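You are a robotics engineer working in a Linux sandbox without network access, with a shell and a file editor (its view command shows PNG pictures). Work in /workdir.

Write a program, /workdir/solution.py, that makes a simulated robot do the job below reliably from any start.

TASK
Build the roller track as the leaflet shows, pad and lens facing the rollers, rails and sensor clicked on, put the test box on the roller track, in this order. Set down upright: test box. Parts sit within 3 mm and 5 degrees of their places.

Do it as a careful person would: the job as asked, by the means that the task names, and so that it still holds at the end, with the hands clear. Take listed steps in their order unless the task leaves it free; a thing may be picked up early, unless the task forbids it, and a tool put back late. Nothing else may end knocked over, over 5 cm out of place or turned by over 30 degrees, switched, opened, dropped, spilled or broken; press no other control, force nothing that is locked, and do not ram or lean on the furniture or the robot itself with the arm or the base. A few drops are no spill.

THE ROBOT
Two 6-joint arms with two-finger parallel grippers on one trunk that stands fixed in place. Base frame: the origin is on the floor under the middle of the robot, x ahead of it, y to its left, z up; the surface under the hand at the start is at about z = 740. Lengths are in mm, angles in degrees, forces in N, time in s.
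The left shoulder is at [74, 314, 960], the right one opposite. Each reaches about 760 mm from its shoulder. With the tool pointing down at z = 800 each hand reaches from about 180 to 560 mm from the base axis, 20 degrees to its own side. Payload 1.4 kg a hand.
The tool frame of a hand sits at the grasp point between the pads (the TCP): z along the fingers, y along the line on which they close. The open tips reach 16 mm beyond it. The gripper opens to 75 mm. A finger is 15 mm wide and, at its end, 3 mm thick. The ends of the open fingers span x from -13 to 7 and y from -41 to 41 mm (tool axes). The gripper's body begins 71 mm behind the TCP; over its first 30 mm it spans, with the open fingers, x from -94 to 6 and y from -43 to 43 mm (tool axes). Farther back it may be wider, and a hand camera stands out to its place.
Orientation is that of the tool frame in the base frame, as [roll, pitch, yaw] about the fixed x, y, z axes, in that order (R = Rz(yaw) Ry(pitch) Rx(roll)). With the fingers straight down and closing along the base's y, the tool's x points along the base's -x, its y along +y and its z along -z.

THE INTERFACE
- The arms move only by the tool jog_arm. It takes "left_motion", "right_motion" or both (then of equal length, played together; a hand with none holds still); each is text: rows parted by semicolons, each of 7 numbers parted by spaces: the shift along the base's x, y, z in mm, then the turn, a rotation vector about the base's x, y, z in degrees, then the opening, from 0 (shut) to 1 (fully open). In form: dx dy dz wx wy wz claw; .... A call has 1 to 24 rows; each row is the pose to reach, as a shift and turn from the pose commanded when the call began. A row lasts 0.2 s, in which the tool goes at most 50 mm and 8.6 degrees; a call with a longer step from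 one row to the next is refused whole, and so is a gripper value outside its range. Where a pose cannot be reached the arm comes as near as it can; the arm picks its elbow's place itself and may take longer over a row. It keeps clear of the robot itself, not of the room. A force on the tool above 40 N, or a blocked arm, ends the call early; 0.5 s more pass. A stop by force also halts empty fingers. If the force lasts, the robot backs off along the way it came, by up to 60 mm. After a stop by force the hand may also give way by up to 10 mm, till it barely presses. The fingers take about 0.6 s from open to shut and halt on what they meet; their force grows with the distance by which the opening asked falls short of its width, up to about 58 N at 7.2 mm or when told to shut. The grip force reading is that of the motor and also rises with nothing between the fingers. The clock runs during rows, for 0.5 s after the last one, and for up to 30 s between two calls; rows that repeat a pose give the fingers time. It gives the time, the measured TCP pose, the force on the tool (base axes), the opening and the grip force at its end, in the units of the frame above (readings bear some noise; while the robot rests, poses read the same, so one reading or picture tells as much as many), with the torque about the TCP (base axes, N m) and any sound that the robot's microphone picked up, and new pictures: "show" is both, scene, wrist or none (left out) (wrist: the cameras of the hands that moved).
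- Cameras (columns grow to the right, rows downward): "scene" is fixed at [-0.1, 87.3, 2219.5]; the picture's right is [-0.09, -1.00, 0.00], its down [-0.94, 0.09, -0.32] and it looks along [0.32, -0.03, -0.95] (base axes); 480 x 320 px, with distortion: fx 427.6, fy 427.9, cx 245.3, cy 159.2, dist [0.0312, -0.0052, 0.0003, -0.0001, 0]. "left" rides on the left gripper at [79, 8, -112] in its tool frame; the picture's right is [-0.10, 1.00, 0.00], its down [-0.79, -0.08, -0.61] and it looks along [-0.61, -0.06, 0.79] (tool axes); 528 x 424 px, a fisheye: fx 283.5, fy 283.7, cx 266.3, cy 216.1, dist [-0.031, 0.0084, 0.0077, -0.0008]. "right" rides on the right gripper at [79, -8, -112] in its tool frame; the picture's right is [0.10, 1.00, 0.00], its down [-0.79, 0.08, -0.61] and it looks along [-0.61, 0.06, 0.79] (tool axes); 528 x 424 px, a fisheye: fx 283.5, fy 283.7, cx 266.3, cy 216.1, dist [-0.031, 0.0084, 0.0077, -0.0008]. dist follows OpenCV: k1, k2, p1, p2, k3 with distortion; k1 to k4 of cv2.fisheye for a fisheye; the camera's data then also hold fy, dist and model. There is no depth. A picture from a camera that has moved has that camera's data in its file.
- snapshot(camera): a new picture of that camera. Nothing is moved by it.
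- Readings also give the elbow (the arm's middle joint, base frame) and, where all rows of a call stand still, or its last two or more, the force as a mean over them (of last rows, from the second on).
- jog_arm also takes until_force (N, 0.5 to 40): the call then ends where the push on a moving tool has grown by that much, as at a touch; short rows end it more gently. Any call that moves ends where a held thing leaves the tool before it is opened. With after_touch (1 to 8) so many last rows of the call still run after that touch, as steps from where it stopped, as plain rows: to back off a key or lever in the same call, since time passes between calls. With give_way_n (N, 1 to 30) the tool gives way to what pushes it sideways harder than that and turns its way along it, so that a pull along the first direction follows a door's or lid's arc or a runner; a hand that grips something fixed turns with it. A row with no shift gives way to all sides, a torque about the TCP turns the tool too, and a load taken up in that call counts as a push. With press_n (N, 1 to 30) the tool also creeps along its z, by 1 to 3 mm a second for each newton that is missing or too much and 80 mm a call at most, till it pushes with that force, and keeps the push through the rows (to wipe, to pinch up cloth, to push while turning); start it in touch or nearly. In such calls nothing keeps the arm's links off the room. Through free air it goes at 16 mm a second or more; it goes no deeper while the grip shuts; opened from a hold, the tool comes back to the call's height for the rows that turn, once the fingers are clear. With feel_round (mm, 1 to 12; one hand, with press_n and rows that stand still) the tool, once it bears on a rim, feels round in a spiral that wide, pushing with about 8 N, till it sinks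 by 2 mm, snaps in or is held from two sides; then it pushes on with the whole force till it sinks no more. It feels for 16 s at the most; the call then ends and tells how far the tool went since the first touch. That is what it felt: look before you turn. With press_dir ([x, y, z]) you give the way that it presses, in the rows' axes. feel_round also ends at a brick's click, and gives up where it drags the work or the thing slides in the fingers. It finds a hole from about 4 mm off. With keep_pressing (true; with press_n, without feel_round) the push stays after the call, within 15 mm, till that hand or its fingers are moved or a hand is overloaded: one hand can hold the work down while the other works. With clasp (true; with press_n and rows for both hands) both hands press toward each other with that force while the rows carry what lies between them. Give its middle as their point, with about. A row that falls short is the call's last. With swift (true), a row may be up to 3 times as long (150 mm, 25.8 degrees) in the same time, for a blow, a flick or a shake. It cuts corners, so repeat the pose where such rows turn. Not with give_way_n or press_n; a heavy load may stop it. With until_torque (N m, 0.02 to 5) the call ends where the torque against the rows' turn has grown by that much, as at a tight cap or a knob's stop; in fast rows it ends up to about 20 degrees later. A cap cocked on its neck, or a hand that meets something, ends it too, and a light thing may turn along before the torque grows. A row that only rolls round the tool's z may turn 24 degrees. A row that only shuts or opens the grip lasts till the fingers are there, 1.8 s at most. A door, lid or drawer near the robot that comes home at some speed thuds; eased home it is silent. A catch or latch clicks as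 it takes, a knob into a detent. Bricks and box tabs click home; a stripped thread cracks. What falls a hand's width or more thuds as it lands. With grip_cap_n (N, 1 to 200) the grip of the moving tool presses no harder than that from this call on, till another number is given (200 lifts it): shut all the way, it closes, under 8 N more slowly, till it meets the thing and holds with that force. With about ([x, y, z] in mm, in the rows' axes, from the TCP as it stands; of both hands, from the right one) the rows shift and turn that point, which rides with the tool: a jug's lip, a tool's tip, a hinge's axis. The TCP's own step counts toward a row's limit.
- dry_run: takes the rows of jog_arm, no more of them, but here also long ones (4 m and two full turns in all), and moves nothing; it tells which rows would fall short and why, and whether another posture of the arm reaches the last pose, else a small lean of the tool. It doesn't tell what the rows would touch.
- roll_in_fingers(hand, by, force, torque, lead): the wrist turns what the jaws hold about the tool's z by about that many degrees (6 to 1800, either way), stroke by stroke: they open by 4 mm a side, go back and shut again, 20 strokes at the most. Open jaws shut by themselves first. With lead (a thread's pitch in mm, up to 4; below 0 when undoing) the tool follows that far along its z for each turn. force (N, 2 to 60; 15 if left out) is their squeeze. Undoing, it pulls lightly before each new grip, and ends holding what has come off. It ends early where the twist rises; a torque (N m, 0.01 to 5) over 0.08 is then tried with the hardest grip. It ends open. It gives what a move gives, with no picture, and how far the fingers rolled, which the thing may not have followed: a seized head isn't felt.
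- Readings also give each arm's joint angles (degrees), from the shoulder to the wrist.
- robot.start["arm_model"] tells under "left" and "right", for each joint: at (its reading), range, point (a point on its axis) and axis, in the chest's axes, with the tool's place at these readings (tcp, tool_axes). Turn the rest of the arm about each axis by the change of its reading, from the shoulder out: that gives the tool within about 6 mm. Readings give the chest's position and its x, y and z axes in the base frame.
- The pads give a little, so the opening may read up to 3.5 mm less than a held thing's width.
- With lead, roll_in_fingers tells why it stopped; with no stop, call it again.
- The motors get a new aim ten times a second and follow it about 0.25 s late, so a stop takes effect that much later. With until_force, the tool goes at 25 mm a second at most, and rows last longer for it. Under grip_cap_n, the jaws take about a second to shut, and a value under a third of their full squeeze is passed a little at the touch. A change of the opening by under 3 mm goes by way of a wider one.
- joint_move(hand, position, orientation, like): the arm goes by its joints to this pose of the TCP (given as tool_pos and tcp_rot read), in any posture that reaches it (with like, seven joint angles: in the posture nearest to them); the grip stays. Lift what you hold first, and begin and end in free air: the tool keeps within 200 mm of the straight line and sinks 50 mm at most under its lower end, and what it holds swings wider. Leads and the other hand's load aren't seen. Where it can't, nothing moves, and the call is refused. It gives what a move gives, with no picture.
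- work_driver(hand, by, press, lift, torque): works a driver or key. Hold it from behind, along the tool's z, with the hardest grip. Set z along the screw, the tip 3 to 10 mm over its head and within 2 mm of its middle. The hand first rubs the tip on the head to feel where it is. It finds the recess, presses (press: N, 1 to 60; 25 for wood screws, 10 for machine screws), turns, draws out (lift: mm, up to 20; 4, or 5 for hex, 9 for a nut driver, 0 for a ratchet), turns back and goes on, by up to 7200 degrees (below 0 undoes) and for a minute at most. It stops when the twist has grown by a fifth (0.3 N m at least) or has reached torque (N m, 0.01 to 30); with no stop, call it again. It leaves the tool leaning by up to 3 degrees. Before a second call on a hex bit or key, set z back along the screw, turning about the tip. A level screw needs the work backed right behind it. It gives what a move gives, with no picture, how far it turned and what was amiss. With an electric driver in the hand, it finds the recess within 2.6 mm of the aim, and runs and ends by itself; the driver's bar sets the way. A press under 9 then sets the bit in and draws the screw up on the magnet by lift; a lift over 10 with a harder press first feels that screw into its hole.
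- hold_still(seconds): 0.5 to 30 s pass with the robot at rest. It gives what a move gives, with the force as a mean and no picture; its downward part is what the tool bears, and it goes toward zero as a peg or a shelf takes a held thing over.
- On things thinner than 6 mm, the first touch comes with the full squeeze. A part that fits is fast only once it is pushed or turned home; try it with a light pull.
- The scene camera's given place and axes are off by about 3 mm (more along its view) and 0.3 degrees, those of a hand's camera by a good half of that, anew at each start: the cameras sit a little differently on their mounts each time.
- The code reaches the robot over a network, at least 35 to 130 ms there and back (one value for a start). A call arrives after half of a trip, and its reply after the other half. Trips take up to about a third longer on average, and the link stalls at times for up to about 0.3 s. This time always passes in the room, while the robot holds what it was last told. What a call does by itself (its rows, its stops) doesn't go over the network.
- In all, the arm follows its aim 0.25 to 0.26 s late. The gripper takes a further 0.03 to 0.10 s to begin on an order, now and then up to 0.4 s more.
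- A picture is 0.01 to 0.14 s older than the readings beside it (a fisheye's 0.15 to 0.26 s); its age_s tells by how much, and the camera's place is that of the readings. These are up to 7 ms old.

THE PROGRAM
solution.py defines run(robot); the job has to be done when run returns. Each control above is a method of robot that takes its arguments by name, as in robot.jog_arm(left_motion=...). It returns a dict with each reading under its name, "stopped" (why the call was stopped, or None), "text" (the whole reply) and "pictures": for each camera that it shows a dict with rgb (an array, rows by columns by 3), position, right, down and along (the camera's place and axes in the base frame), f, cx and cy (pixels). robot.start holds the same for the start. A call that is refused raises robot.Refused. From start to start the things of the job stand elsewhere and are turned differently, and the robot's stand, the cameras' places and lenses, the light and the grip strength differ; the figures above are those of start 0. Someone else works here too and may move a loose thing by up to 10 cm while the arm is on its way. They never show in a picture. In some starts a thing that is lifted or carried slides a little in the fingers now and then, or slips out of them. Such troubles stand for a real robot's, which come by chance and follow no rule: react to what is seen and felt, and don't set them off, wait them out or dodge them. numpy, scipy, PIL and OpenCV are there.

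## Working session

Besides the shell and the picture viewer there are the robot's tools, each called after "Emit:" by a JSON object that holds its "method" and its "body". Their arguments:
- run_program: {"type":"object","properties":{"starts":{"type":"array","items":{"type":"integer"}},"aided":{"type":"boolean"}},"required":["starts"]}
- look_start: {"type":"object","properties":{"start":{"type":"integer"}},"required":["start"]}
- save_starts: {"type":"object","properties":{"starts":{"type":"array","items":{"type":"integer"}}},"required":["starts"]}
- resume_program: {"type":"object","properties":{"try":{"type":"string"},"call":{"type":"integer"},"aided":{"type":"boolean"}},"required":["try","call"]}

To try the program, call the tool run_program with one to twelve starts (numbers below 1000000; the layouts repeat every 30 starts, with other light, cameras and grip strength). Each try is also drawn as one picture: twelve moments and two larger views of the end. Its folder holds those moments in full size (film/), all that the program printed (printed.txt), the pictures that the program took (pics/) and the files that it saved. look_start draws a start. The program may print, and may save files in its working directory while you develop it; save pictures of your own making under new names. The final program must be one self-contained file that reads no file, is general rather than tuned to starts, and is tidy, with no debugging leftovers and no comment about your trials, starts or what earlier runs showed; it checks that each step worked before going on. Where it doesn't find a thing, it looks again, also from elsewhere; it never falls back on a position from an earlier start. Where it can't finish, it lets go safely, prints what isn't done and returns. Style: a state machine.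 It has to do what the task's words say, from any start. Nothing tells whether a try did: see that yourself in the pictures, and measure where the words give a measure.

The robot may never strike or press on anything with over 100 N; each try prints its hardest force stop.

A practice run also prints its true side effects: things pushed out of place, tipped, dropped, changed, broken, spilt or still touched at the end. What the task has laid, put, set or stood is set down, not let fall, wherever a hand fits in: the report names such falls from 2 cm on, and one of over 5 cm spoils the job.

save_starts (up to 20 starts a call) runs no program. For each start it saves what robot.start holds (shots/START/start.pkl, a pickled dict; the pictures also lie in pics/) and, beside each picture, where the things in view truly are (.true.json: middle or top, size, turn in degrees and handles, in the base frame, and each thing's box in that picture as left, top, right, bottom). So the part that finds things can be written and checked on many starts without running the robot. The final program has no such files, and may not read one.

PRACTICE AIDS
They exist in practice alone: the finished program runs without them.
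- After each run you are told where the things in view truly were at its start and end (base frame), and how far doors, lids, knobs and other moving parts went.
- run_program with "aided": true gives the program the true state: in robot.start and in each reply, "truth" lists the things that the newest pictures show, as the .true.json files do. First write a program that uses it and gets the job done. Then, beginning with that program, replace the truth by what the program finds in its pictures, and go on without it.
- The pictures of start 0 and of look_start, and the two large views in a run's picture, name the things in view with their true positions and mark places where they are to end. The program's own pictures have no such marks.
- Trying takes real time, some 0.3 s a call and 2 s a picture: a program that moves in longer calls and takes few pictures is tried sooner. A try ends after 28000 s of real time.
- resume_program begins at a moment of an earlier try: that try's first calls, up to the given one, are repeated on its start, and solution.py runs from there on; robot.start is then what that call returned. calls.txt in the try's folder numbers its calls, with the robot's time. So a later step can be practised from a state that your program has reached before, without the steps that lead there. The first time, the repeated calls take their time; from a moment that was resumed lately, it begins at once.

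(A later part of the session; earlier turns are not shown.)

View /tmp/a.png

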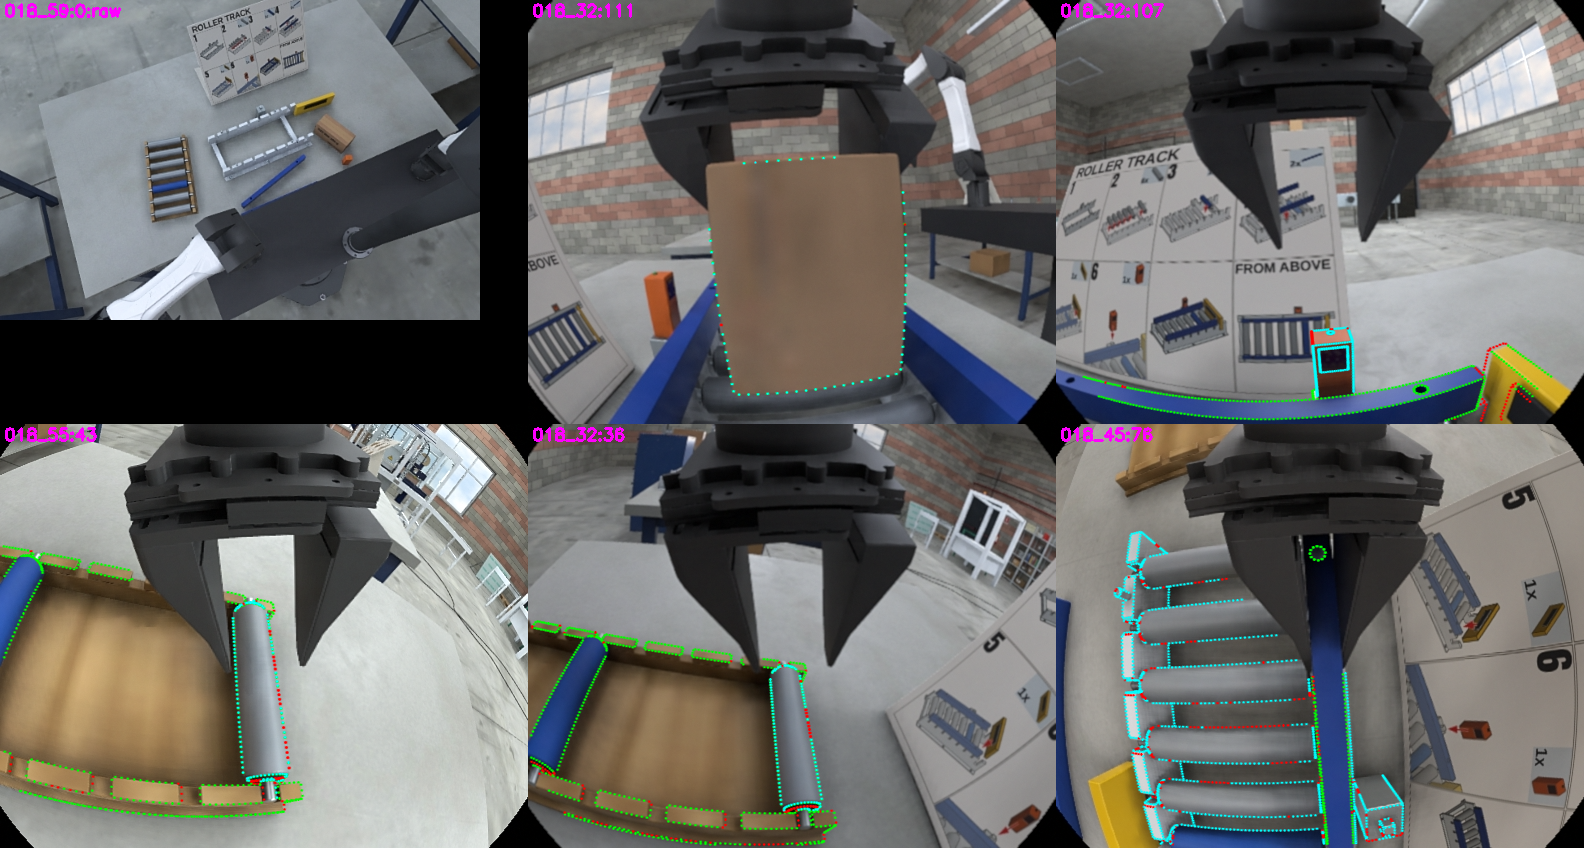

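```bash
cd /workdir/dev; ls; wc -l src/*; cat src/p1_geometry* src/p2_models*
```

```text
aided.py
all.pkl
base0.py
build.sh
e1.py
e2.py
e3.py
e4.py
e5.py
e6.py
ed.py
fitall.py
fitframe.py
frame.pkl
hooks.py
kin.py
kin0.py
leaf.pkl
lg.sh
load.py
m.py
old_p7_job.py
part.sh
pp.py
show.py
src
t1.py
t2.py
t3.py
t4.py
t5.py
t6.py
t7.py
tfeet.py
thand.py
tplan.py
troller.py
truthsite.py
tsurvey.py
view.py
vis.py
x1.py
  187 src/p1_geometry.py
  276 src/p2_models.py
  183 src/p3_vision.py
  188 src/p4_arm.py
  388 src/p5_planner.py
  212 src/p6_survey.py
  179 src/p7_worker.py
  374 src/p8_job.py
 1987 total
"""Builds the roller track of the leaflet and sets the test box on it.

The scene camera maps the table. Each part is then carried by a planned grasp; the hand camera fits
edge models of the part and of the frame, and the arm is steered by their difference.
Lengths are in mm, angles in degrees; poses are 4 x 4 matrices in the base frame.
"""
import copy
from contextlib import suppress
from dataclasses import dataclass
from functools import lru_cache
from itertools import product

import cv2
import numpy as np
from scipy import fft
from scipy.spatial.transform import Rotation

TABLE = 740.0


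class Trouble(Exception):
    """A step did not have the effect that it should have."""


# ---------------------------------------------------------------------------------------------
# Poses
# ---------------------------------------------------------------------------------------------

def rot(vector):
    return Rotation.from_rotvec(np.asarray(vector, float), degrees=True).as_matrix()


def rvec(R):
    return Rotation.from_matrix(R).as_rotvec(degrees=True)


def pose(p=(0, 0, 0), R=np.eye(3)):
    p, R = np.asarray(p, float), np.asarray(R, float)
    T = np.zeros(np.broadcast_shapes(p.shape[:-1], R.shape[:-2]) + (4, 4))
    T[..., :3, :3], T[..., :3, 3], T[..., 3, 3] = R, p, 1
    return T


def turn(x=0, y=0, z=0):
    return pose(R=rot((x, y, z)))


def flat(x, y, yaw, z=TABLE):
    return pose((x, y, z), rot((0, 0, yaw)))


def yaw_of(T):
    return np.degrees(np.arctan2(-T[0, 1], T[1, 1]))


def raised(T, height):
    return pose((0, 0, height)) @ T


def inv(T):
    R = np.swapaxes(T[..., :3, :3], -1, -2)
    return pose(-(R @ T[..., :3, 3:])[..., 0], R)


def carry(T, points):
    """The points (n x 3) as moved by a pose, or by each of a stack of poses."""
    moved = np.asarray(points, float) @ np.swapaxes(T[..., :3, :3], -1, -2)
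    return moved + (T[..., None, :3, 3] if T.ndim > 2 else T[:3, 3])


def twist(d):
    d = np.asarray(d, float)
    return pose(d[..., :3], rot(d[..., 3:]))


def untwist(T):
    return np.concatenate([T[..., :3, 3], rvec(T[..., :3, :3])], -1)


def difference(A, B):
    """The shift and the rotation vector, in base axes, that lead from pose A to pose B."""
    return np.concatenate([B[..., :3, 3] - A[..., :3, 3],
                           rvec(B[..., :3, :3] @ np.swapaxes(A[..., :3, :3], -1, -2))], -1)


def displaced(T, d):
    """The inverse of difference: T shifted and turned about its own origin."""
    d = np.asarray(d, float)
    return pose(T[..., :3, 3] + d[..., :3], rot(d[..., 3:]) @ T[..., :3, :3])


def norm(v):
    return np.linalg.norm(v, axis=-1)


def close(A, B, distance, angle):
    d = difference(A, B)
    return norm(d[:3]) < distance and norm(d[3:]) < angle


def grid(*axes):
    return np.stack(np.meshgrid(*axes, indexing='ij'), -1).reshape(-1, len(axes)).astype(float)


def span(reach, step):
    count = int(reach / step)
    return np.arange(-count, count + 1) * step


# ---------------------------------------------------------------------------------------------
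# Kinematics. A posture is (azimuth, wrist radius, wrist height, pitch, roll, spin).
# ---------------------------------------------------------------------------------------------

SIDE = {'left': 1, 'right': -1}
DOWN = np.diag([-1.0, 1.0, -1.0])
WRIST = np.array([44.0, 0.0, 166.3])
UPPER_ARM, FOREARM, FOREARM_BEND, WRIST_LINK = 264.0, 252.24, 13.76, 74.0
JOINT_LOW = np.array([-148, -88, FOREARM_BEND, -88, 2, -118])
JOINT_HIGH = np.array([173, 118, 175, 88, 178, 118])


def shoulder(hand):
    return np.array([60.0, 300.0 * SIDE[hand], 960.0])


def posture_of(hand, T):
    M = T[..., :3, :3] @ DOWN
    w = T[..., :3, 3] - T[..., :3, :3] @ WRIST - shoulder(hand)
    az = np.arctan2(w[..., 1], w[..., 0])
    c, s = np.cos(az)[..., None], np.sin(az)[..., None]
    ahead, across = c * M[..., 0, :] + s * M[..., 1, :], c * M[..., 1, :] - s * M[..., 0, :]
    return np.stack([np.degrees(az), np.hypot(w[..., 0], w[..., 1]), w[..., 2],
                     np.degrees(np.arctan2(ahead[..., 2], M[..., 2, 2])),
                     -np.degrees(np.arcsin(np.clip(across[..., 2], -1, 1))),
                     np.degrees(np.arctan2(across[..., 0], across[..., 1]))], -1)


def in_arm_plane(hand, u, radius, height):
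    az = np.radians(u[..., 0])
    return shoulder(hand) + np.stack([radius * np.cos(az), radius * np.sin(az), height], -1)


def tool_of(hand, u):
    R = (rot(u[..., :1] * [0, 0, 1]) @ Rotation.from_euler('YXZ', u[..., 3:], degrees=True).as_matrix() @ DOWN)
    return pose(in_arm_plane(hand, u, u[..., 1], u[..., 2]) + R @ WRIST, R)


def forearm_end(u):
    pitch = np.radians(u[..., 3])
    return u[..., 1] + WRIST_LINK * np.sin(pitch), u[..., 2] + WRIST_LINK * np.cos(pitch)


def joints_of(hand, u):
    """Joint angles of a posture; one that is out of reach gets an almost straight elbow."""
    radius, height = forearm_end(u)
    d = np.clip(np.hypot(radius - 20, height), 30, UPPER_ARM + FOREARM - 1)
    bend = np.degrees(np.arccos((d * d - UPPER_ARM ** 2 - FOREARM ** 2) / (2 * UPPER_ARM * FOREARM)))
    lean = np.degrees(np.arctan2(radius - 20, height)
                      - np.arccos((d * d + UPPER_ARM ** 2 - FOREARM ** 2) / (2 * d * UPPER_ARM)))
    elbow, s = bend + FOREARM_BEND, SIDE[hand]
    return np.stack([-s * u[..., 0], lean, elbow, u[..., 3] - lean - elbow + 180,
                     90 + s * u[..., 4], s * u[..., 5]], -1)


def joint_room(hand, u):
    """How far the joint that is nearest to its end is from it."""
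    q = joints_of(hand, u)
    room = np.minimum(q - JOINT_LOW, JOINT_HIGH - q)
    room[..., 2] -= 15
    return room.min(-1)


def within_limits(q):
    return np.clip(q, JOINT_LOW + 1, JOINT_HIGH - 1)


def tool_at(hand, q):
    s, lean, fore = SIDE[hand], np.radians(q[..., 1]), np.radians(q[..., 1] + q[..., 2] - FOREARM_BEND)
    pitch = q[..., 1] + q[..., 2] + q[..., 3] - 180
    radius = 20 + UPPER_ARM * np.sin(lean) + FOREARM * np.sin(fore) - WRIST_LINK * np.sin(np.radians(pitch))
    height = UPPER_ARM * np.cos(lean) + FOREARM * np.cos(fore) - WRIST_LINK * np.cos(np.radians(pitch))
    return tool_of(hand, np.stack([-s * q[..., 0], radius, height, pitch, s * (q[..., 4] - 90), s * q[..., 5]], -1))


def joint_jacobian(hand, q):
    """Shift and turn of the tool for one degree of each joint."""
    return difference(tool_at(hand, q), tool_at(hand, q + 0.01 * np.eye(6))).T / 0.01


# ---------------------------------------------------------------------------------------------
# Models. The frame's x runs along the track toward the end stop, its y toward the sensor post.
# A part's origin is its middle; built in, its axes are those of the frame.
# ---------------------------------------------------------------------------------------------

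def box_edges(box, skip=()):
    """The edges of a box (x0, x1, y0, y1, z0, z1), less those of the faces in skip, such as 'z0'."""
    limits = np.reshape(box, (3, 2)).astype(float)
    edges = []
    for axis in range(3):
        i, j = (axis + 1) % 3, (axis + 2) % 3
        for m, n in ((0, 0), (0, 1), (1, 0), (1, 1)):
            if f'{"xyz"[i]}{m}' not in skip and f'{"xyz"[j]}{n}' not in skip:
                ends = np.zeros((2, 3))
                ends[:, axis], ends[:, i], ends[:, j] = limits[axis], limits[i, m], limits[j, n]
                edges.append(ends)
    return edges


def centred(x, y, z):
    return -x, x, -y, y, -z, z


class Shape:
    """A body as a camera sees it: boxes and cylinders that hide things, and the edges that show.

    A cylinder is (axis, middle, radius, half length), a ring is (axis, middle, radius).
    """

    def __init__(self, boxes=(), cylinders=(), lines=(), rings=(), step=2.5):
        self.boxes = np.sort(np.array(boxes, float).reshape(-1, 3, 2), axis=2)
        self.cylinders = [(axis, np.array(middle, float), radius, half) for axis, middle, radius, half in cylinders]
        points, tangents = [np.zeros((0, 3))], [np.zeros((0, 3))]
        for a, b in np.array(lines, float):
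            count = max(1, round(norm(b - a) / step))
            points.append(a + np.outer((np.arange(count) + 0.5) / count, b - a))
            tangents.append(np.tile((b - a) / norm(b - a), (count, 1)))
        for axis, middle, radius in rings:
            angle = np.linspace(0, 2 * np.pi, max(12, round(2 * np.pi * radius / step)), endpoint=False)[:, None]
            e1, e2 = np.eye(3)[(axis + 1) % 3], np.eye(3)[(axis + 2) % 3]
            points.append(middle + radius * (np.cos(angle) * e1 + np.sin(angle) * e2))
            tangents.append(np.cos(angle) * e2 - np.sin(angle) * e1)
        self.points, self.tangents = np.vstack(points), np.vstack(tangents)

    @classmethod
    def union(cls, members):
        """One shape from pairs of a shape and its offset."""
        whole = cls()
        whole.boxes = np.vstack([s.boxes + np.reshape(at, (3, 1)) for s, at in members])
        whole.cylinders = [(a, middle + at, r, h) for s, at in members for a, middle, r, h in s.cylinders]
        whole.points = np.vstack([s.points + at for s, at in members])
        whole.tangents = np.vstack([s.tangents for s, _ in members])
        return whole

    def outline(self, eye):
        """Edge points and their directions, with the cylinders' silhouettes as seen from eye."""
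        points, tangents = [self.points], [self.tangents]
        for axis, middle, radius, half in self.cylinders:
            along = np.eye(3)[axis]
            toward = (eye - middle) * (1 - along)
            ratio = min(radius / norm(toward), 0.99)
            toward /= norm(toward)
            count = max(2, round(half / 1.5))
            line = middle + radius * ratio * toward + np.outer((2 * np.arange(count) + 1) / count - 1, half * along)
            side = radius * np.sqrt(1 - ratio ** 2) * np.cross(along, toward)
            points += [line + side, line - side]
            tangents.append(np.tile(along, (2 * count, 1)))
        return np.vstack(points), np.vstack(tangents)

    def hides(self, eye, points, grow=-0.15):
        """Which of the points lie behind the body."""
        ray = points - eye
        ray[np.abs(ray) < 1e-9] = 1e-9
        end = 1 - 0.3 / norm(ray)
        a = (self.boxes[:, :, 0] - grow - eye) / ray[:, None]
        b = (self.boxes[:, :, 1] + grow - eye) / ray[:, None]
        enter, leave = np.minimum(a, b).max(2), np.maximum(a, b).min(2)
        hidden = ((enter < leave) & (enter < end[:, None]) & (leave > 0)).any(1)
        for axis, middle, radius, half in self.cylinders:
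            origin, across = eye - middle, [(axis + 1) % 3, (axis + 2) % 3]
            square, mixed = (ray[:, across] ** 2).sum(1), ray[:, across] @ origin[across]
            root = mixed ** 2 - square * (origin[across] @ origin[across] - (radius + grow) ** 2)
            root = np.sqrt(np.maximum(root, 0))
            a, b = (-half - grow - origin[axis]) / ray[:, axis], (half + grow - origin[axis]) / ray[:, axis]
            enter = np.maximum((-mixed - root) / square, np.minimum(a, b))
            leave = np.minimum((root - mixed) / square, np.maximum(a, b))
            hidden |= (enter < leave) & (enter < end) & (leave > 0)
        return hidden


SLOT_X = (np.arange(7) - 3) * 42.0
BRAKE_SLOT = 5
PLATE_TOP, AXLE_HEIGHT, CRADLE_AXLE_HEIGHT = 57.5, 43.5, 26.0


def slotted_wall(x0, x1, y0, y1, z0, top, slots, chamfer):
    """Boxes and edges of a wall along x with slots (x, half width, bottom) cut into its top."""
    boxes, start = [], x0
    corners, skipped = [(x0, z0), (x0, top)], []
    for x, half, bottom in slots:
        boxes += [(start, x - half, y0, y1, z0, top - chamfer / 2), (x - half, x + half, y0, y1, z0, bottom)]
        start = x + half
        skipped += [len(corners), len(corners) + 4]
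        corners += [(x - half - chamfer, top), (x - half, top - chamfer), (x - half, bottom),
                    (x + half, bottom), (x + half, top - chamfer), (x + half + chamfer, top)]
    boxes.append((start, x1, y0, y1, z0, top - chamfer / 2))
    corners += [(x1, top), (x1, z0)]
    lines = [[(x, y0, z), (x, y1, z)] for x, z in corners]
    for y in (y0, y1):
        lines += [[(a[0], y, a[1]), (b[0], y, b[1])]
                  for i, (a, b) in enumerate(zip(corners, corners[1:])) if i not in skipped]
    return boxes, lines


def frame_shape():
    boxes, lines, cylinders, rings = [], [], [], []
    slots = [(x, 4.4, 39.5) for x in SLOT_X] + [(161, 7.6, 27.5)]
    for s in (1, -1):
        wall, edges = slotted_wall(-156, 187, 62 * s, 72 * s, 1, PLATE_TOP, slots, 1.5)
        flange = (-156, 187, 72 * s, 86.6 * s, 0, 2.5)
        boxes += wall + [flange]
        lines += edges + box_edges(flange, ['y0', 'z0']) + [[(-156, 62 * s, 1), (187, 62 * s, 1)]]
        cylinders += [(2, (x, 67 * s, 64.2), 2.9, 6.7) for x in (-105, 105)]
        rings += [(2, (x, 67 * s, 70.9), 2.9) for x in (-105, 105)]
    for box, skip in (((-150.8, -135.6, -62, 62, 1, 16.7), ['y0', 'y1']), ((127.2, 142.4, -62, 62, 1, 16.7), ['y0', 'y1']),
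                      ((49.4, 76.7, 87.3, 112.5, 0, 57.2), ['z0']), ((59.3, 66.7, 96.3, 103.7, 57.2, 68.2), [])):
        boxes.append(box)
        lines += box_edges(box, skip)
    return Shape(boxes, cylinders, lines, rings)


def cradle_shape():
    base = (-145, 145, -78, 78, 0, 7)
    boxes, lines = [base], box_edges(base)
    for s in (1, -1):
        wall, edges = slotted_wall(-145, 145, 62 * s, 72 * s, 7, 29, [(x, 4.5, 22) for x in SLOT_X], 0.01)
        boxes, lines = boxes + wall, lines + [e for e in edges if e[0][2] > 28.995 or e[1][2] > 28.995]
    return Shape(boxes, lines=lines, step=3)


def roller_shape():
    ends = (1, -1)
    return Shape(cylinders=[(1, (0, 0, 0), 12.5, 55.6)] + [(1, (0, 65.7 * s, 0), 4, 5.7) for s in ends], step=2,
                 rings=[(1, (0, y * s, 0), r) for s in ends for y, r in ((58.1, 11.3), (60, 9.35), (60, 4), (70.8, 3.5))])


def block_shape(half, extra=None, rings=(), step=2.5):
    boxes = [centred(*half)] + ([extra] if extra else [])
    return Shape(boxes, lines=[edge for box in boxes for edge in box_edges(box)], rings=rings, step=step)


def skin_of(half):
    """Points on the faces of a block, a little way in from its edges."""
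    inner = [np.linspace(2.5 - h, h - 2.5, int(h / 4) + 2) for h in half]
    return np.vstack([grid(*inner[:axis], [-half[axis], half[axis]], *inner[axis + 1:]) for axis in range(3)])


@dataclass(eq=False)
class Kind:
    """What is known beforehand about one sort of part."""
    name: str
    colour: str
    half: tuple                 # half its size
    shape: Shape
    grips: list                 # (closing axis, grip point, width, cost)
    entry: float                # how far it sinks into its seat
    feet: list                  # where it meets its seat
    wiggle: tuple               # how far it is rubbed about to find its seat: along x, along y, round z
    aim: tuple                  # how near to its seat it has to be steered, along x and y
    play: tuple = (0, 0)        # whether its seat leaves it free along x and y
    click: bool = False
    mark: tuple = None          # the colour and the points of what tells its front from its back
    round: bool = False
    gap: float = 10.0           # the room on each side between it and the open fingers
    squeeze: float = 200.0
    eye: tuple = None           # a point that the hand camera should see while it is held

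    def __post_init__(self):
        self.half = np.array(self.half, float)
        self.turns = [turn(z=angle) for angle in ([0] if self.mark else [0, 180])]
        if self.round:
            self.solids = [((0, 0, 0), (0, 49, 0), 12.5), ((0, 0, 0), (0, 68, 0), 4)]
            self.skin = np.vstack([carry(turn(y=angle), grid([0], span(50, 10), [12.5])) for angle in range(0, 360, 30)])
            self.normals = self.skin * (1, 0, 1) / 12.5
        else:
            self.solids, self.skin = [((0, 0, 0), self.half, 0)], skin_of(self.half)
            self.normals = np.trunc(self.skin / self.half)


def roller_kind(name, colour):
    return Kind(name, colour, (12.5, 72, 12.5), roller_shape(), round=True, gap=5.5,
                grips=[(0, (0, y, z), 25, abs(y) / 10 + (z - 3) / 2) for y in (0, -22, 22) for z in (3, 9)],
                entry=25, feet=[(0, -67, 0), (0, 67, 0)], wiggle=(2.5, 1, 0.8), aim=(2.5, 1.4))


ROLLER = roller_kind('track roller', 'grey')
BRAKE = roller_kind('brake roller', 'blue')
RAIL = Kind('guide rail', 'blue', (142.5, 7, 13),
            block_shape((142.3, 7, 13), rings=[(2, (x, 0, 13), 3.85) for x in (-105, 105)] * 2, step=2),
            grips=[(1, (x, 0, 8), 14, (x / 28) ** 2) for x in span(120, 15)], eye=(105, 0, 13),
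            entry=13.5, feet=[(-105, 0, -13), (105, 0, -13)], wiggle=(3, 5, 0.7), aim=(2, 2.5), click=True)
STOP = Kind('end stop', 'yellow', (7, 76, 31), block_shape((6.8, 75.5, 31), (-10.8, -6.8, -44, 44, -1, 25)),
            grips=[(0, (-2, y, 21), 18, abs(y) / 10) for y in (0, -25, 25)] + [(0, (0, y, 21), 14, 25) for y in (-64, 64)],
            entry=30, feet=[(0, -67, -31), (0, 67, -31)], wiggle=(3, 0, 1), aim=(2.5, 1.5), play=(0, 1),
            mark=('dark', grid([-9.5], span(36, 9), [8, 14, 20])))
SENSOR = Kind('photo sensor', 'orange', (11, 9, 25), block_shape((10.6, 8.7, 24.8), (-7.7, 7.7, -9.5, -8.7, 6.5, 22.2), [(2, (0, 3, 25.6), 1.8)], 1.2),
              grips=[(axis, (0, 0, z), width, 4 * axis + (z - 9) / 2) for axis, width in ((0, 22), (1, 18)) for z in (9, 18)],
              entry=11, feet=[(0, 0, -25)], wiggle=(3.5, 3.5, 2), aim=(0.9, 0.9), click=True,
              mark=('green', grid(span(0.7, 0.7), 3 + span(0.7, 0.7), [26])))
BOX = Kind('test box', 'brown', (65, 27.5, 35), block_shape((64.6, 27.2, 35), step=3), squeeze=30,
           grips=[(1, (x, 0, 19), 55, abs(x) / 3) for x in (0, -20, 20)],
           entry=6, feet=[(0, 0, -35)], wiggle=(0, 0, 0), aim=(1.5, 1.5), play=(1, 1))
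STOCK = {ROLLER: 6, BRAKE: 1, RAIL: 2, STOP: 1, BOX: 1, SENSOR: 1}
FRAME, CRADLE = frame_shape(), cradle_shape()

FRAME_SOLIDS = ([((15.5, y, 29), (171.5, 5, 28.7), 0) for y in (-67, 67)]
                + [((x, y, 58), (0, 0, 10.5), 3) for x in (-105, 105) for y in (-67, 67)]
                + [((x, 0, 8), (8, 62, 8.5), 0) for x in (-143, 135)]
                + [((63, 100, 29), (14, 12.5, 28.5), 0), ((63, 100, 63), (4, 4, 5.5), 0)])
CRADLE_SOLIDS = [((0, 0, 3.5), (145, 78, 3.5), 0)] + [((0, y, 14.5), (145, 5, 14.5), 0) for y in (-67, 67)]


def leaflet_steps():
    """The leaflet's order of work: each step is a kind of part and its seats in the frame."""
    return [(ROLLER, [pose((x, 0, AXLE_HEIGHT)) for x in np.delete(SLOT_X, BRAKE_SLOT)]),
            (BRAKE, [pose((SLOT_X[BRAKE_SLOT], 0, AXLE_HEIGHT))]),
            (RAIL, [pose((0, y, 71)) for y in (67, -67)]),
            (STOP, [pose((161, 0, 59))]),
            (SENSOR, [pose((63, 100, 83))]),
            (BOX, [pose((0, 0, 91))])]


# The gripper, in tool axes. A finger's section is (z, thickness, x of its back edge).
FINGER = np.array([(16, 3.0, -6), (14, 3.1, -6.1), (8, 4.15, -13.2), (0, 5.6, -21.1), (-10, 7.3, -29.1),
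                   (-22, 12.1, -39.1), (-34, 17.1, -49.1), (-46, 22.1, -62), (-58, 24.5, -88)])
FINGER_FRONT, FULL_OPENING = 6.5, 75.0
GAZE = np.array([-0.21, 0, 0.978])      # the hand camera's line of sight that is clear of the fingers
MOUNT = {'left': pose((79, 7.8, -111.7), rot((-28.46, -31.37, 91.74))),
         'right': pose((79, -7.8, -111.7), rot((-30.58, -27.71, 81.06)))}


def finger_shape(opening):
    """The edges of the fingers that stand out against the table."""
    lines = []
    for s in (1, -1):
        outer = [(6, s * (opening / 2 + thick), z) for z, thick, _ in FINGER[1:-1]]
        back = [(x, s * (opening / 2 + 0.04 * (16 - z)), z) for z, _, x in FINGER[1:-2]]
        tip = [(3, s * (opening / 2 + 0.5), 21.3), (3, s * (opening / 2 + 2), 21.3)]
        lines += [*zip(outer, outer[1:]), *zip(back, back[1:])] + 4 * [tip]
    return Shape(lines=lines, step=1.5)


@lru_cache(None)
def gripper_balls(opening):
    """Balls (x, y, z, radius) that fill the gripper."""
    balls = []
    for z in (14.5, 11, 7, 2, -4, -11, -19, -28, -38, -48):
        thick, back = (np.interp(-z, -FINGER[:, 0], FINGER[:, i]) for i in (1, 2))
        y = opening / 2 + 0.04 * (16 - z) + thick / 2
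        for x in np.linspace(back + thick / 2, FINGER_FRONT - thick / 2, 4 if z > 5 or z < -30 else 5):
            balls += [(x, y, z, thick / 2), (x, -y, z, thick / 2)]
    balls += [(x, y, -72, 17) for x in (-79, -56, -32, -9) for y in (-35, 0, 35)]
    balls += [(-44, 0, z, 33) for z in (-100, -130, -166)]
    balls += [(x, 0, -120, 15) for x in (5, 30, 55)] + [(85, 0, -120, 25)]
    return np.array(balls)


def arm_balls(hand, u):
    """Balls that fill the wrist and the forearm, for a stack of postures."""
    pitch, lean = np.radians(u[:, 3]), np.radians(joints_of(hand, u)[:, 1])
    end, elbow = np.array(forearm_end(u)), np.array([20 + UPPER_ARM * np.sin(lean), UPPER_ARM * np.cos(lean)])
    motor = np.array([u[:, 1] + 65 * np.cos(pitch), u[:, 2] - 65 * np.sin(pitch)])
    middles = [motor] + [end + (elbow - end) * part for part in (0, 0.25, 0.5, 0.75, 1)]
    return np.stack([in_arm_plane(hand, u, *m) for m in middles], 1), np.array([36, 45, 45, 45, 45, 45])
```

```bash
cd /workdir/dev; cat src/p3_vision* src/p4_arm*
```

```text
# ---------------------------------------------------------------------------------------------
# Edge fitting. M is always the pose of a shape in the camera's axes.
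# ---------------------------------------------------------------------------------------------

def sample(image, uv):
    uv = np.asarray(uv, np.float32)
    return cv2.remap(image, uv[..., 0], uv[..., 1], cv2.INTER_LINEAR, borderMode=cv2.BORDER_REPLICATE)


class View:
    """A picture, its camera, and a mask of the pixels that the robot does not cover."""

    def __init__(self, picture):
        self.rgb = np.ascontiguousarray(picture['rgb'])
        self.smooth = cv2.GaussianBlur(self.rgb.astype(np.float32), (0, 0), 0.6)
        self.focal = np.array([picture['f'], picture.get('fy', picture['f'])])
        self.centre = np.array([picture['cx'], picture['cy']])
        self.bend, self.fisheye = np.asarray(picture['dist'], float), picture.get('model') == 'fisheye'
        U, _, Vt = np.linalg.svd(np.array([picture['right'], picture['down'], picture['along']], float).T)
        self.T = pose(picture['position'], U @ Vt)
        self.colours, self.free = {}, np.ones(self.rgb.shape[:2], np.uint8)
        if self.fisheye:
            rows, columns = np.indices(self.free.shape)
            self.free[np.hypot(columns - self.centre[0], rows - self.centre[1]) > 1.02 * self.focal[0]] = 0

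    def project(self, P):
        k = self.bend
        if self.fisheye:
            radius = np.maximum(np.hypot(P[..., 0], P[..., 1]), 1e-9)
            angle = np.minimum(np.arctan2(radius, P[..., 2]), 1.5)
            s = angle * angle
            scale = angle * (1 + s * (k[0] + s * (k[1] + s * (k[2] + s * k[3])))) / radius
            return P[..., :2] * scale[..., None] * self.focal + self.centre
        q = P[..., :2] / np.maximum(P[..., 2:], 1.0)
        s = np.minimum((q * q).sum(-1, keepdims=True), 2.0)
        skew = 2 * q * (q @ k[[3, 2]])[..., None] + s * k[[3, 2]]
        return (q * (1 + s * (k[0] + s * (k[1] + s * k[4]))) + skew) * self.focal + self.centre

    def pixels(self, points):
        """Where points of the base frame show."""
        return self.project(carry(inv(self.T), points))

    def sees(self, uv):
        height, width = self.free.shape
        u, v = np.rint(uv[..., 0]).astype(int), np.rint(uv[..., 1]).astype(int)
        inside = (u > 2) & (v > 2) & (u < width - 3) & (v < height - 3)
        return inside & (self.free[np.clip(v, 0, height - 1), np.clip(u, 0, width - 1)] > 0)

    def cover(self, P, margin):
        """Takes the convex outline of points in camera axes out of the free pixels."""
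        hull = cv2.convexHull(np.rint(np.clip(self.project(P), -2000, 2000)).astype(np.int32))
        cv2.fillConvexPoly(self.free, hull, 0)
        cv2.polylines(self.free, [hull], True, 0, 2 * margin + 1)

    def without(self, blocks):
        """A copy of the view with blocks (pose, low corner, high corner) covered."""
        view = copy.copy(self)
        view.free = self.free.copy()
        for T, low, high in blocks:
            corners = grid(*(np.linspace(a, b, 4) for a, b in zip(low, high)))
            view.cover(carry(inv(self.T) @ T, corners), 1)
        return view

    def cover_gripper(self, mount, opening):
        to_camera = inv(mount)
        for side in (1, -1):
            sections = []
            for z, thick, back in FINGER:
                inner = opening / 2 + 0.04 * (16 - z)
                sections.append([(FINGER_FRONT, side * inner, z), (FINGER_FRONT, side * (inner + thick), z),
                                 (back, side * inner, z), (back, side * (inner + 3), z)])
            sections.append([(x, y, -66) for x, y, _ in sections[-1]])
            for pair in zip(sections, sections[1:]):
                self.cover(carry(to_camera, np.vstack(pair)), 2)
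        for y in span(42, 14):
            self.cover(carry(to_camera, grid([-94, 6], [y - 7, y + 7], [-62, -90, -140])), 4)


def visible_edges(view, shape, M, others=()):
    """The shape's edge points that show, their pixels and the edges' normals there."""
    eye = inv(M)[:3, 3]
    points, tangents = shape.outline(eye)
    P = carry(M, points)
    uv = view.project(P)
    step = view.project(P + 0.2 * tangents @ M[:3, :3].T) - uv
    keep = np.flatnonzero(view.sees(uv) & (norm(step) * norm(P) > 0.06 * view.focal[0]))
    keep = keep[~shape.hides(eye, points[keep])]
    for other, M_other in others:
        back = inv(M_other)
        keep = keep[~other.hides(back[:3, 3], carry(back, P[keep]), 1.0)]
    return points[keep], uv[keep], step[keep][:, ::-1] * [-1, 1] / norm(step[keep])[:, None]


def edges_near(view, uv, normal, reach):
    """Offsets and strengths of the picture's four strongest edges along each normal."""
    offsets = np.arange(-reach - 2, reach + 3.0)
    line = uv[:, None] + offsets[:, None] * normal[:, None]
    aside = 1.2 * normal[:, None, ::-1] * [1, -1]
    profile = sum(sample(view.smooth, line + k * aside) for k in (-1, 0, 1)) / 3
    slope = np.sqrt(((profile[:, 2:] - profile[:, :-2]) ** 2).mean(2)) / 2
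    a, b, c = slope[:, :-2], slope[:, 1:-1], slope[:, 2:]
    peaks = np.where((b >= a) & (b > c) & view.sees(line[:, 2:-2]), b, 0)
    places = offsets[2:-2] + 0.5 * (a - c) / np.minimum(a - 2 * b + c, -1e-6)
    best = np.argsort(-peaks, axis=1)[:, :4]
    return np.take_along_axis(places, best, 1), np.take_along_axis(peaks, best, 1)


def soft_match(offsets, strengths, sigma):
    weights = np.clip((strengths - 1.5) / 5, 0, 1) * np.exp(-0.5 * np.minimum((offsets / sigma) ** 2, 60))
    total = weights.sum(1)
    return (weights * offsets).sum(1) / np.maximum(total, 1e-9), total / (total + 0.15)


def edge_maps(view, blur):
    """Edge strength in eight directions."""
    gx, gy = cv2.Sobel(view.smooth, -1, 1, 0, scale=1 / 8), cv2.Sobel(view.smooth, -1, 0, 1, scale=1 / 8)
    xx, yy, xy = (gx * gx).mean(2), (gy * gy).mean(2), (gx * gy).mean(2)
    strength, angle = np.clip((np.sqrt(xx + yy) - 1.5) / 6, 0, 1) * view.free, np.arctan2(2 * xy, xx - yy)
    return np.stack([cv2.GaussianBlur((strength * np.cos(angle - k * np.pi / 4)).astype(np.float32), (0, 0), blur)
                     for k in range(8)])


def direction_index(normal):
    return np.rint(np.arctan2(normal[..., 1], normal[..., 0]) * 8 / np.pi).astype(int) % 8


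def search(view, shape, M, about, moves, others=(), count=3):
    """The best few poses among M moved by each twist in moves, taken in the axes of the pose about."""
    points, uv, normal = visible_edges(view, shape, M, others)
    if len(points) < 8:
        return []
    every = slice(None, None, len(points) // 300 + 1)
    points, uv, direction = points[every], uv[every], direction_index(normal[every])
    maps = edge_maps(view, 1.5)
    flow = (view.project(carry(about @ twist(0.1 * np.eye(6)) @ inv(about) @ M, points)) - uv) * 10
    u, v = (np.clip(uv[:, i] + 0.5 + moves @ flow[:, :, i], 0, maps.shape[2 - i] - 1).astype(np.int32) for i in (0, 1))
    score = maps[direction, v, u].mean(1)
    found = []
    for _ in range(count):
        best = score.argmax()
        found.append(about @ twist(moves[best]) @ inv(about) @ M)
        score[np.hypot(u[:, ::8] - u[best, ::8], v[:, ::8] - v[best, ::8]).mean(1) < 4] = -1
    return found


class Fit:
    """A shape's fitted pose M, the share of its edge points that found an edge, and their number."""

    def __init__(self, M, share=0.0, count=0):
        self.M, self.share, self.count = M, share, count

    def good(self, share=0.5, count=25):
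        return self.share >= share and self.share * self.count >= count


def refine(view, shape, M, expected, about, spread, others=(), sigmas=(3, 2, 1.4, 1, 0.7, 0.7)):
    """Pulls M onto the picture's edges. It may leave expected by spread, in the axes of about."""
    stiffness = np.diag(4 / np.asarray(spread, float) ** 2)
    fit = Fit(M)
    for sigma in sigmas:
        points, uv, normal = visible_edges(view, shape, M, others)
        if len(points) < 8:
            return Fit(M)
        offsets, strengths = edges_near(view, uv, normal, int(2.5 * sigma + 1.5))
        nudged = view.project(carry(about @ twist(0.01 * np.eye(6)) @ inv(about) @ M, points))
        J = ((nudged - uv) * normal).sum(-1).T / 0.01
        away, step = untwist(inv(about) @ M @ inv(expected) @ about), np.zeros(6)
        for _ in range(4):
            residual, weight = soft_match(offsets - (J @ step)[:, None], strengths, sigma)
            A = J.T * weight / (sigma + 0.5) ** 2
            step += np.linalg.solve(A @ J + stiffness, A @ residual - stiffness @ (away + step))
        M = about @ twist(step) @ inv(about) @ M
        fit = Fit(M, weight.mean(), len(weight))
    return fit


def best_fit(view, shape, starts, expected, about, spread, others=(), trust=0.0):
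    """The best of the fits from several starts. To beat the first, another has to be better by trust."""
    fits = [refine(view, shape, M, expected, about, spread, others) for M in starts]
    most = max(fit.count for fit in fits)
    return max(fits, key=lambda fit: (fit.share + trust * (fit is fits[0])) * min(fit.count, 0.8 * most))


# ---------------------------------------------------------------------------------------------
# The arms
# ---------------------------------------------------------------------------------------------

JOINT_STIFFNESS = np.array([80, 80, 80, 10, 10, 10]) * 1000 * (np.pi / 180) ** 2   # N mm per degree, per degree
JOINT_FRICTION = np.array([0.17, 0.38, 0.22, 0.25, 0.22, 0.2])     # by so much a joint stops short of its aim
USUAL_BEND = np.array([0, 0.5, 1.0, 1.0, 0, 0])                    # by so much it truly lies beyond its reading


class Sightings:
    """Learns from camera fixes how the true tool pose differs from its reading (a Gaussian process)."""

    def __init__(self, hand):
        self.hand, self.places, self.errors, self.weights = hand, [], [], []

    def place(self, T):
        q = joints_of(self.hand, posture_of(self.hand, T))
        map_error = np.eye(6)
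        map_error[:3, 3:] = np.cross(np.eye(3), T[:3, 3] - (450, 0, TABLE)).T * np.pi / 180
        return q, joint_jacobian(self.hand, q), map_error * [6, 6, 2, 0.1, 0.1, 0.5]

    @staticmethod
    def covariance(a, b):
        apart = ((a[0] - b[0]) ** 2).sum() / 2
        return (a[1] @ b[1].T * (1.0 + 0.25 * np.exp(-apart / 45 ** 2)) + a[2] @ b[2].T
                + np.diag([0.5] * 3 + [0.02] * 3) * np.exp(-apart / 12 ** 2))

    def error(self, read):
        here = self.place(read)
        return here[1] @ USUAL_BEND + sum(self.covariance(here, p) @ w for p, w in zip(self.places, self.weights))

    def add(self, read, true):
        """The newest fix holds exactly; it replaces those that were made close by."""
        here = self.place(read)
        kept = [i for i, p in enumerate(self.places) if norm(p[0] - here[0]) > 12][-20:]
        self.places = [self.places[i] for i in kept] + [here]
        self.errors = [self.errors[i] for i in kept] + [difference(read, true) - here[1] @ USUAL_BEND]
        K = np.block([[self.covariance(a, b) for b in self.places] for a in self.places])
        noise = np.r_[([2.0] * 3 + [0.1] * 3) * len(kept), [1e-6] * 6]
        self.weights = np.linalg.solve(K + np.diag(noise), np.concatenate(self.errors)).reshape(-1, 6)


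def eased(count):
    """Fractions of a way that start and end gently."""
    speed = np.minimum(np.minimum(np.arange(count), np.arange(count)[::-1]) + 0.6, 2)
    return np.cumsum(speed) / speed.sum()


def cut_up(start, aims):
    """The aims, with more poses in between wherever a step is too long for one row."""
    rows = []
    for a, b in zip([start, *aims], aims):
        way = difference(a, b)
        count = int(max(norm(way[:3]) / 49, norm(way[3:]) / 8.5)) + 1
        rows += list(displaced(a, np.outer(np.arange(1, count + 1) / count, way)))
    return np.array(rows)


class Arm:
    """read is the pose that the motors report, aim the one last commanded, true() the best guess."""

    def __init__(self, robot, hand, sightings):
        self.robot, self.hand, self.mount = robot, hand, MOUNT[hand]
        self.sightings, self.calibrated, self.clicked, self.sag = sightings, False, False, np.zeros(6)
        self.note(robot.start)
        self.aim, self.claw, self.parked = self.read, min(self.opening / FULL_OPENING, 1), False

    def note(self, reply):
        angles = reply[f'{self.hand}_tcp_rot']
        self.read = pose(reply[f'{self.hand}_tool_pos'], Rotation.from_euler('xyz', angles, degrees=True).as_matrix())
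        self.opening = reply[f'{self.hand}_grip_width']
        return self.listen(reply)

    def listen(self, reply):
        """A part snaps as it clicks on, and pops as it comes off again."""
        for line in reply['text'].split('\n'):
            if line.startswith('heard') and ('snap' in line or 'pop' in line):
                self.clicked = line.rfind('snap') > line.rfind('pop')
        return reply

    def true(self):
        return displaced(self.read, self.sightings.error(self.read))

    def ray(self):
        return self.true()[:3, :3] @ GAZE

    def reading_for(self, T):
        read = T
        for _ in range(3):
            read = displaced(T, -self.sightings.error(read))
        return read

    def rows(self, aims):
        return '; '.join(' '.join(f'{value:.3f}' for value in (*row, self.claw)) for row in difference(self.aim, aims))

    def aim_here(self, reply):
        """Makes the present reading the commanded pose, unless a stop has done so already."""
        self.aim = self.read
        if 'the commanded pose is now the measured one' not in reply['text']:
            self.note(self.robot.joint_move(hand=self.hand, position=list(reply[f'{self.hand}_tool_pos']),
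                                            orientation=list(reply[f'{self.hand}_tcp_rot']),
                                            like=list(reply[f'{self.hand}_joint angles'])))

    def play(self, aims, **options):
        """Commands the poses one after the other."""
        aims = cut_up(self.aim, aims)
        for first in range(0, len(aims), 24):
            part = aims[first:first + 24]
            reply = self.note(self.robot.jog_arm(**{f'{self.hand}_motion': self.rows(part)}, **options))
            self.aim, self.parked = part[-1], False
            if reply['stopped'] or 'short by' in reply['text']:
                self.aim_here(reply)
                if reply['stopped'] or not close(self.read, aims[-1], 15, 5):
                    raise Trouble(f'the {self.hand} arm stopped: {reply["stopped"] or "out of reach"}')

    def aim_at(self, aim, step=25.0, **options):
        way = difference(self.aim, aim)
        count = int(max(norm(way[:3]) / step, norm(way[3:]) / 5) + 0.7) + 1
        self.play(displaced(self.aim, eased(count)[:, None] * way), **options)

    def joints(self, T):
        return joints_of(self.hand, posture_of(self.hand, T))

    def aim_for(self, T, friction=1.0):
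        """The aim at which the tool comes to rest at a true pose."""
        goal = self.joints(self.reading_for(T))
        beyond = friction * JOINT_FRICTION * np.tanh((goal - self.joints(self.read)) / 0.3)
        return tool_at(self.hand, within_limits(goal + self.sag + beyond))

    def move(self, T, step=25.0):
        """A straight move through free air to a true pose; what is left over teaches how the arm sags."""
        self.aim_at(self.aim_for(T), step)
        left_over = self.joints(self.reading_for(T)) - self.joints(self.read)
        if np.abs(left_over).max() < 2:
            self.sag = np.clip(self.sag + 0.2 * np.clip(left_over, -1, 1), -0.8, 0.8)

    def follow(self, way, pace=1.0):
        """Plays way(fractions), a path of aims, in as few rows as the pace allows."""
        for count in range(2, 200):
            aims = np.concatenate([self.aim[None], way(eased(count))])
            steps = difference(aims[:-1], aims[1:])
            if norm(steps[:, :3]).max() < 48 * pace and norm(steps[:, 3:]).max() < 8.4 * pace:
                break
        self.play(aims[1:])

    def loaded(self, aim, force):
        """The aim at which the soft joints add a push straight down."""
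        q = self.joints(aim)
        return tool_at(self.hand, within_limits(q - force * joint_jacobian(self.hand, q)[2] / JOINT_STIFFNESS))

    def set_opening(self, opening, **options):
        self.claw = float(np.clip(opening / FULL_OPENING, 0, 1))
        self.play(self.aim[None], **options)

    def reaches(self, T):
        """Whether the controller would let the tool go straight to a true pose."""
        return 'short' not in self.robot.dry_run(**{f'{self.hand}_motion': self.rows(self.aim_for(T)[None])})['text']

    def calibrate(self, view):
        """Finds from the fingers' edges how the camera sits on its mount."""
        shape, M = finger_shape(self.opening), inv(self.mount)
        starts = search(view, shape, M, np.eye(4), grid(span(4, 1), span(4, 1), span(3, 1.5), [0], [0], [0]))
        fit = best_fit(view, shape, starts, M, np.eye(4), (1.2, 1.2, 1.0, 0.12, 0.12, 0.12))
        if fit.good(0.6):
            self.mount, self.calibrated = inv(fit.M), True

    def come_to_rest(self):
        for _ in range(4):
            before = self.read
            self.note(self.robot.hold_still(seconds=0.5))
            if close(before, self.read, 0.8, 0.2):
                break

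    def look(self):
        self.come_to_rest()
        view = View(self.listen(self.robot.snapshot(camera=self.hand))['pictures'][self.hand])
        if not self.calibrated:
            self.calibrate(view)
        view.cover_gripper(self.mount, self.opening)
        view.T = self.true() @ self.mount
        return view

    def anchor(self, view, T):
        """Takes T as the true pose of the camera in this view."""
        view.T = T
        self.sightings.add(self.read, T @ inv(self.mount))
```

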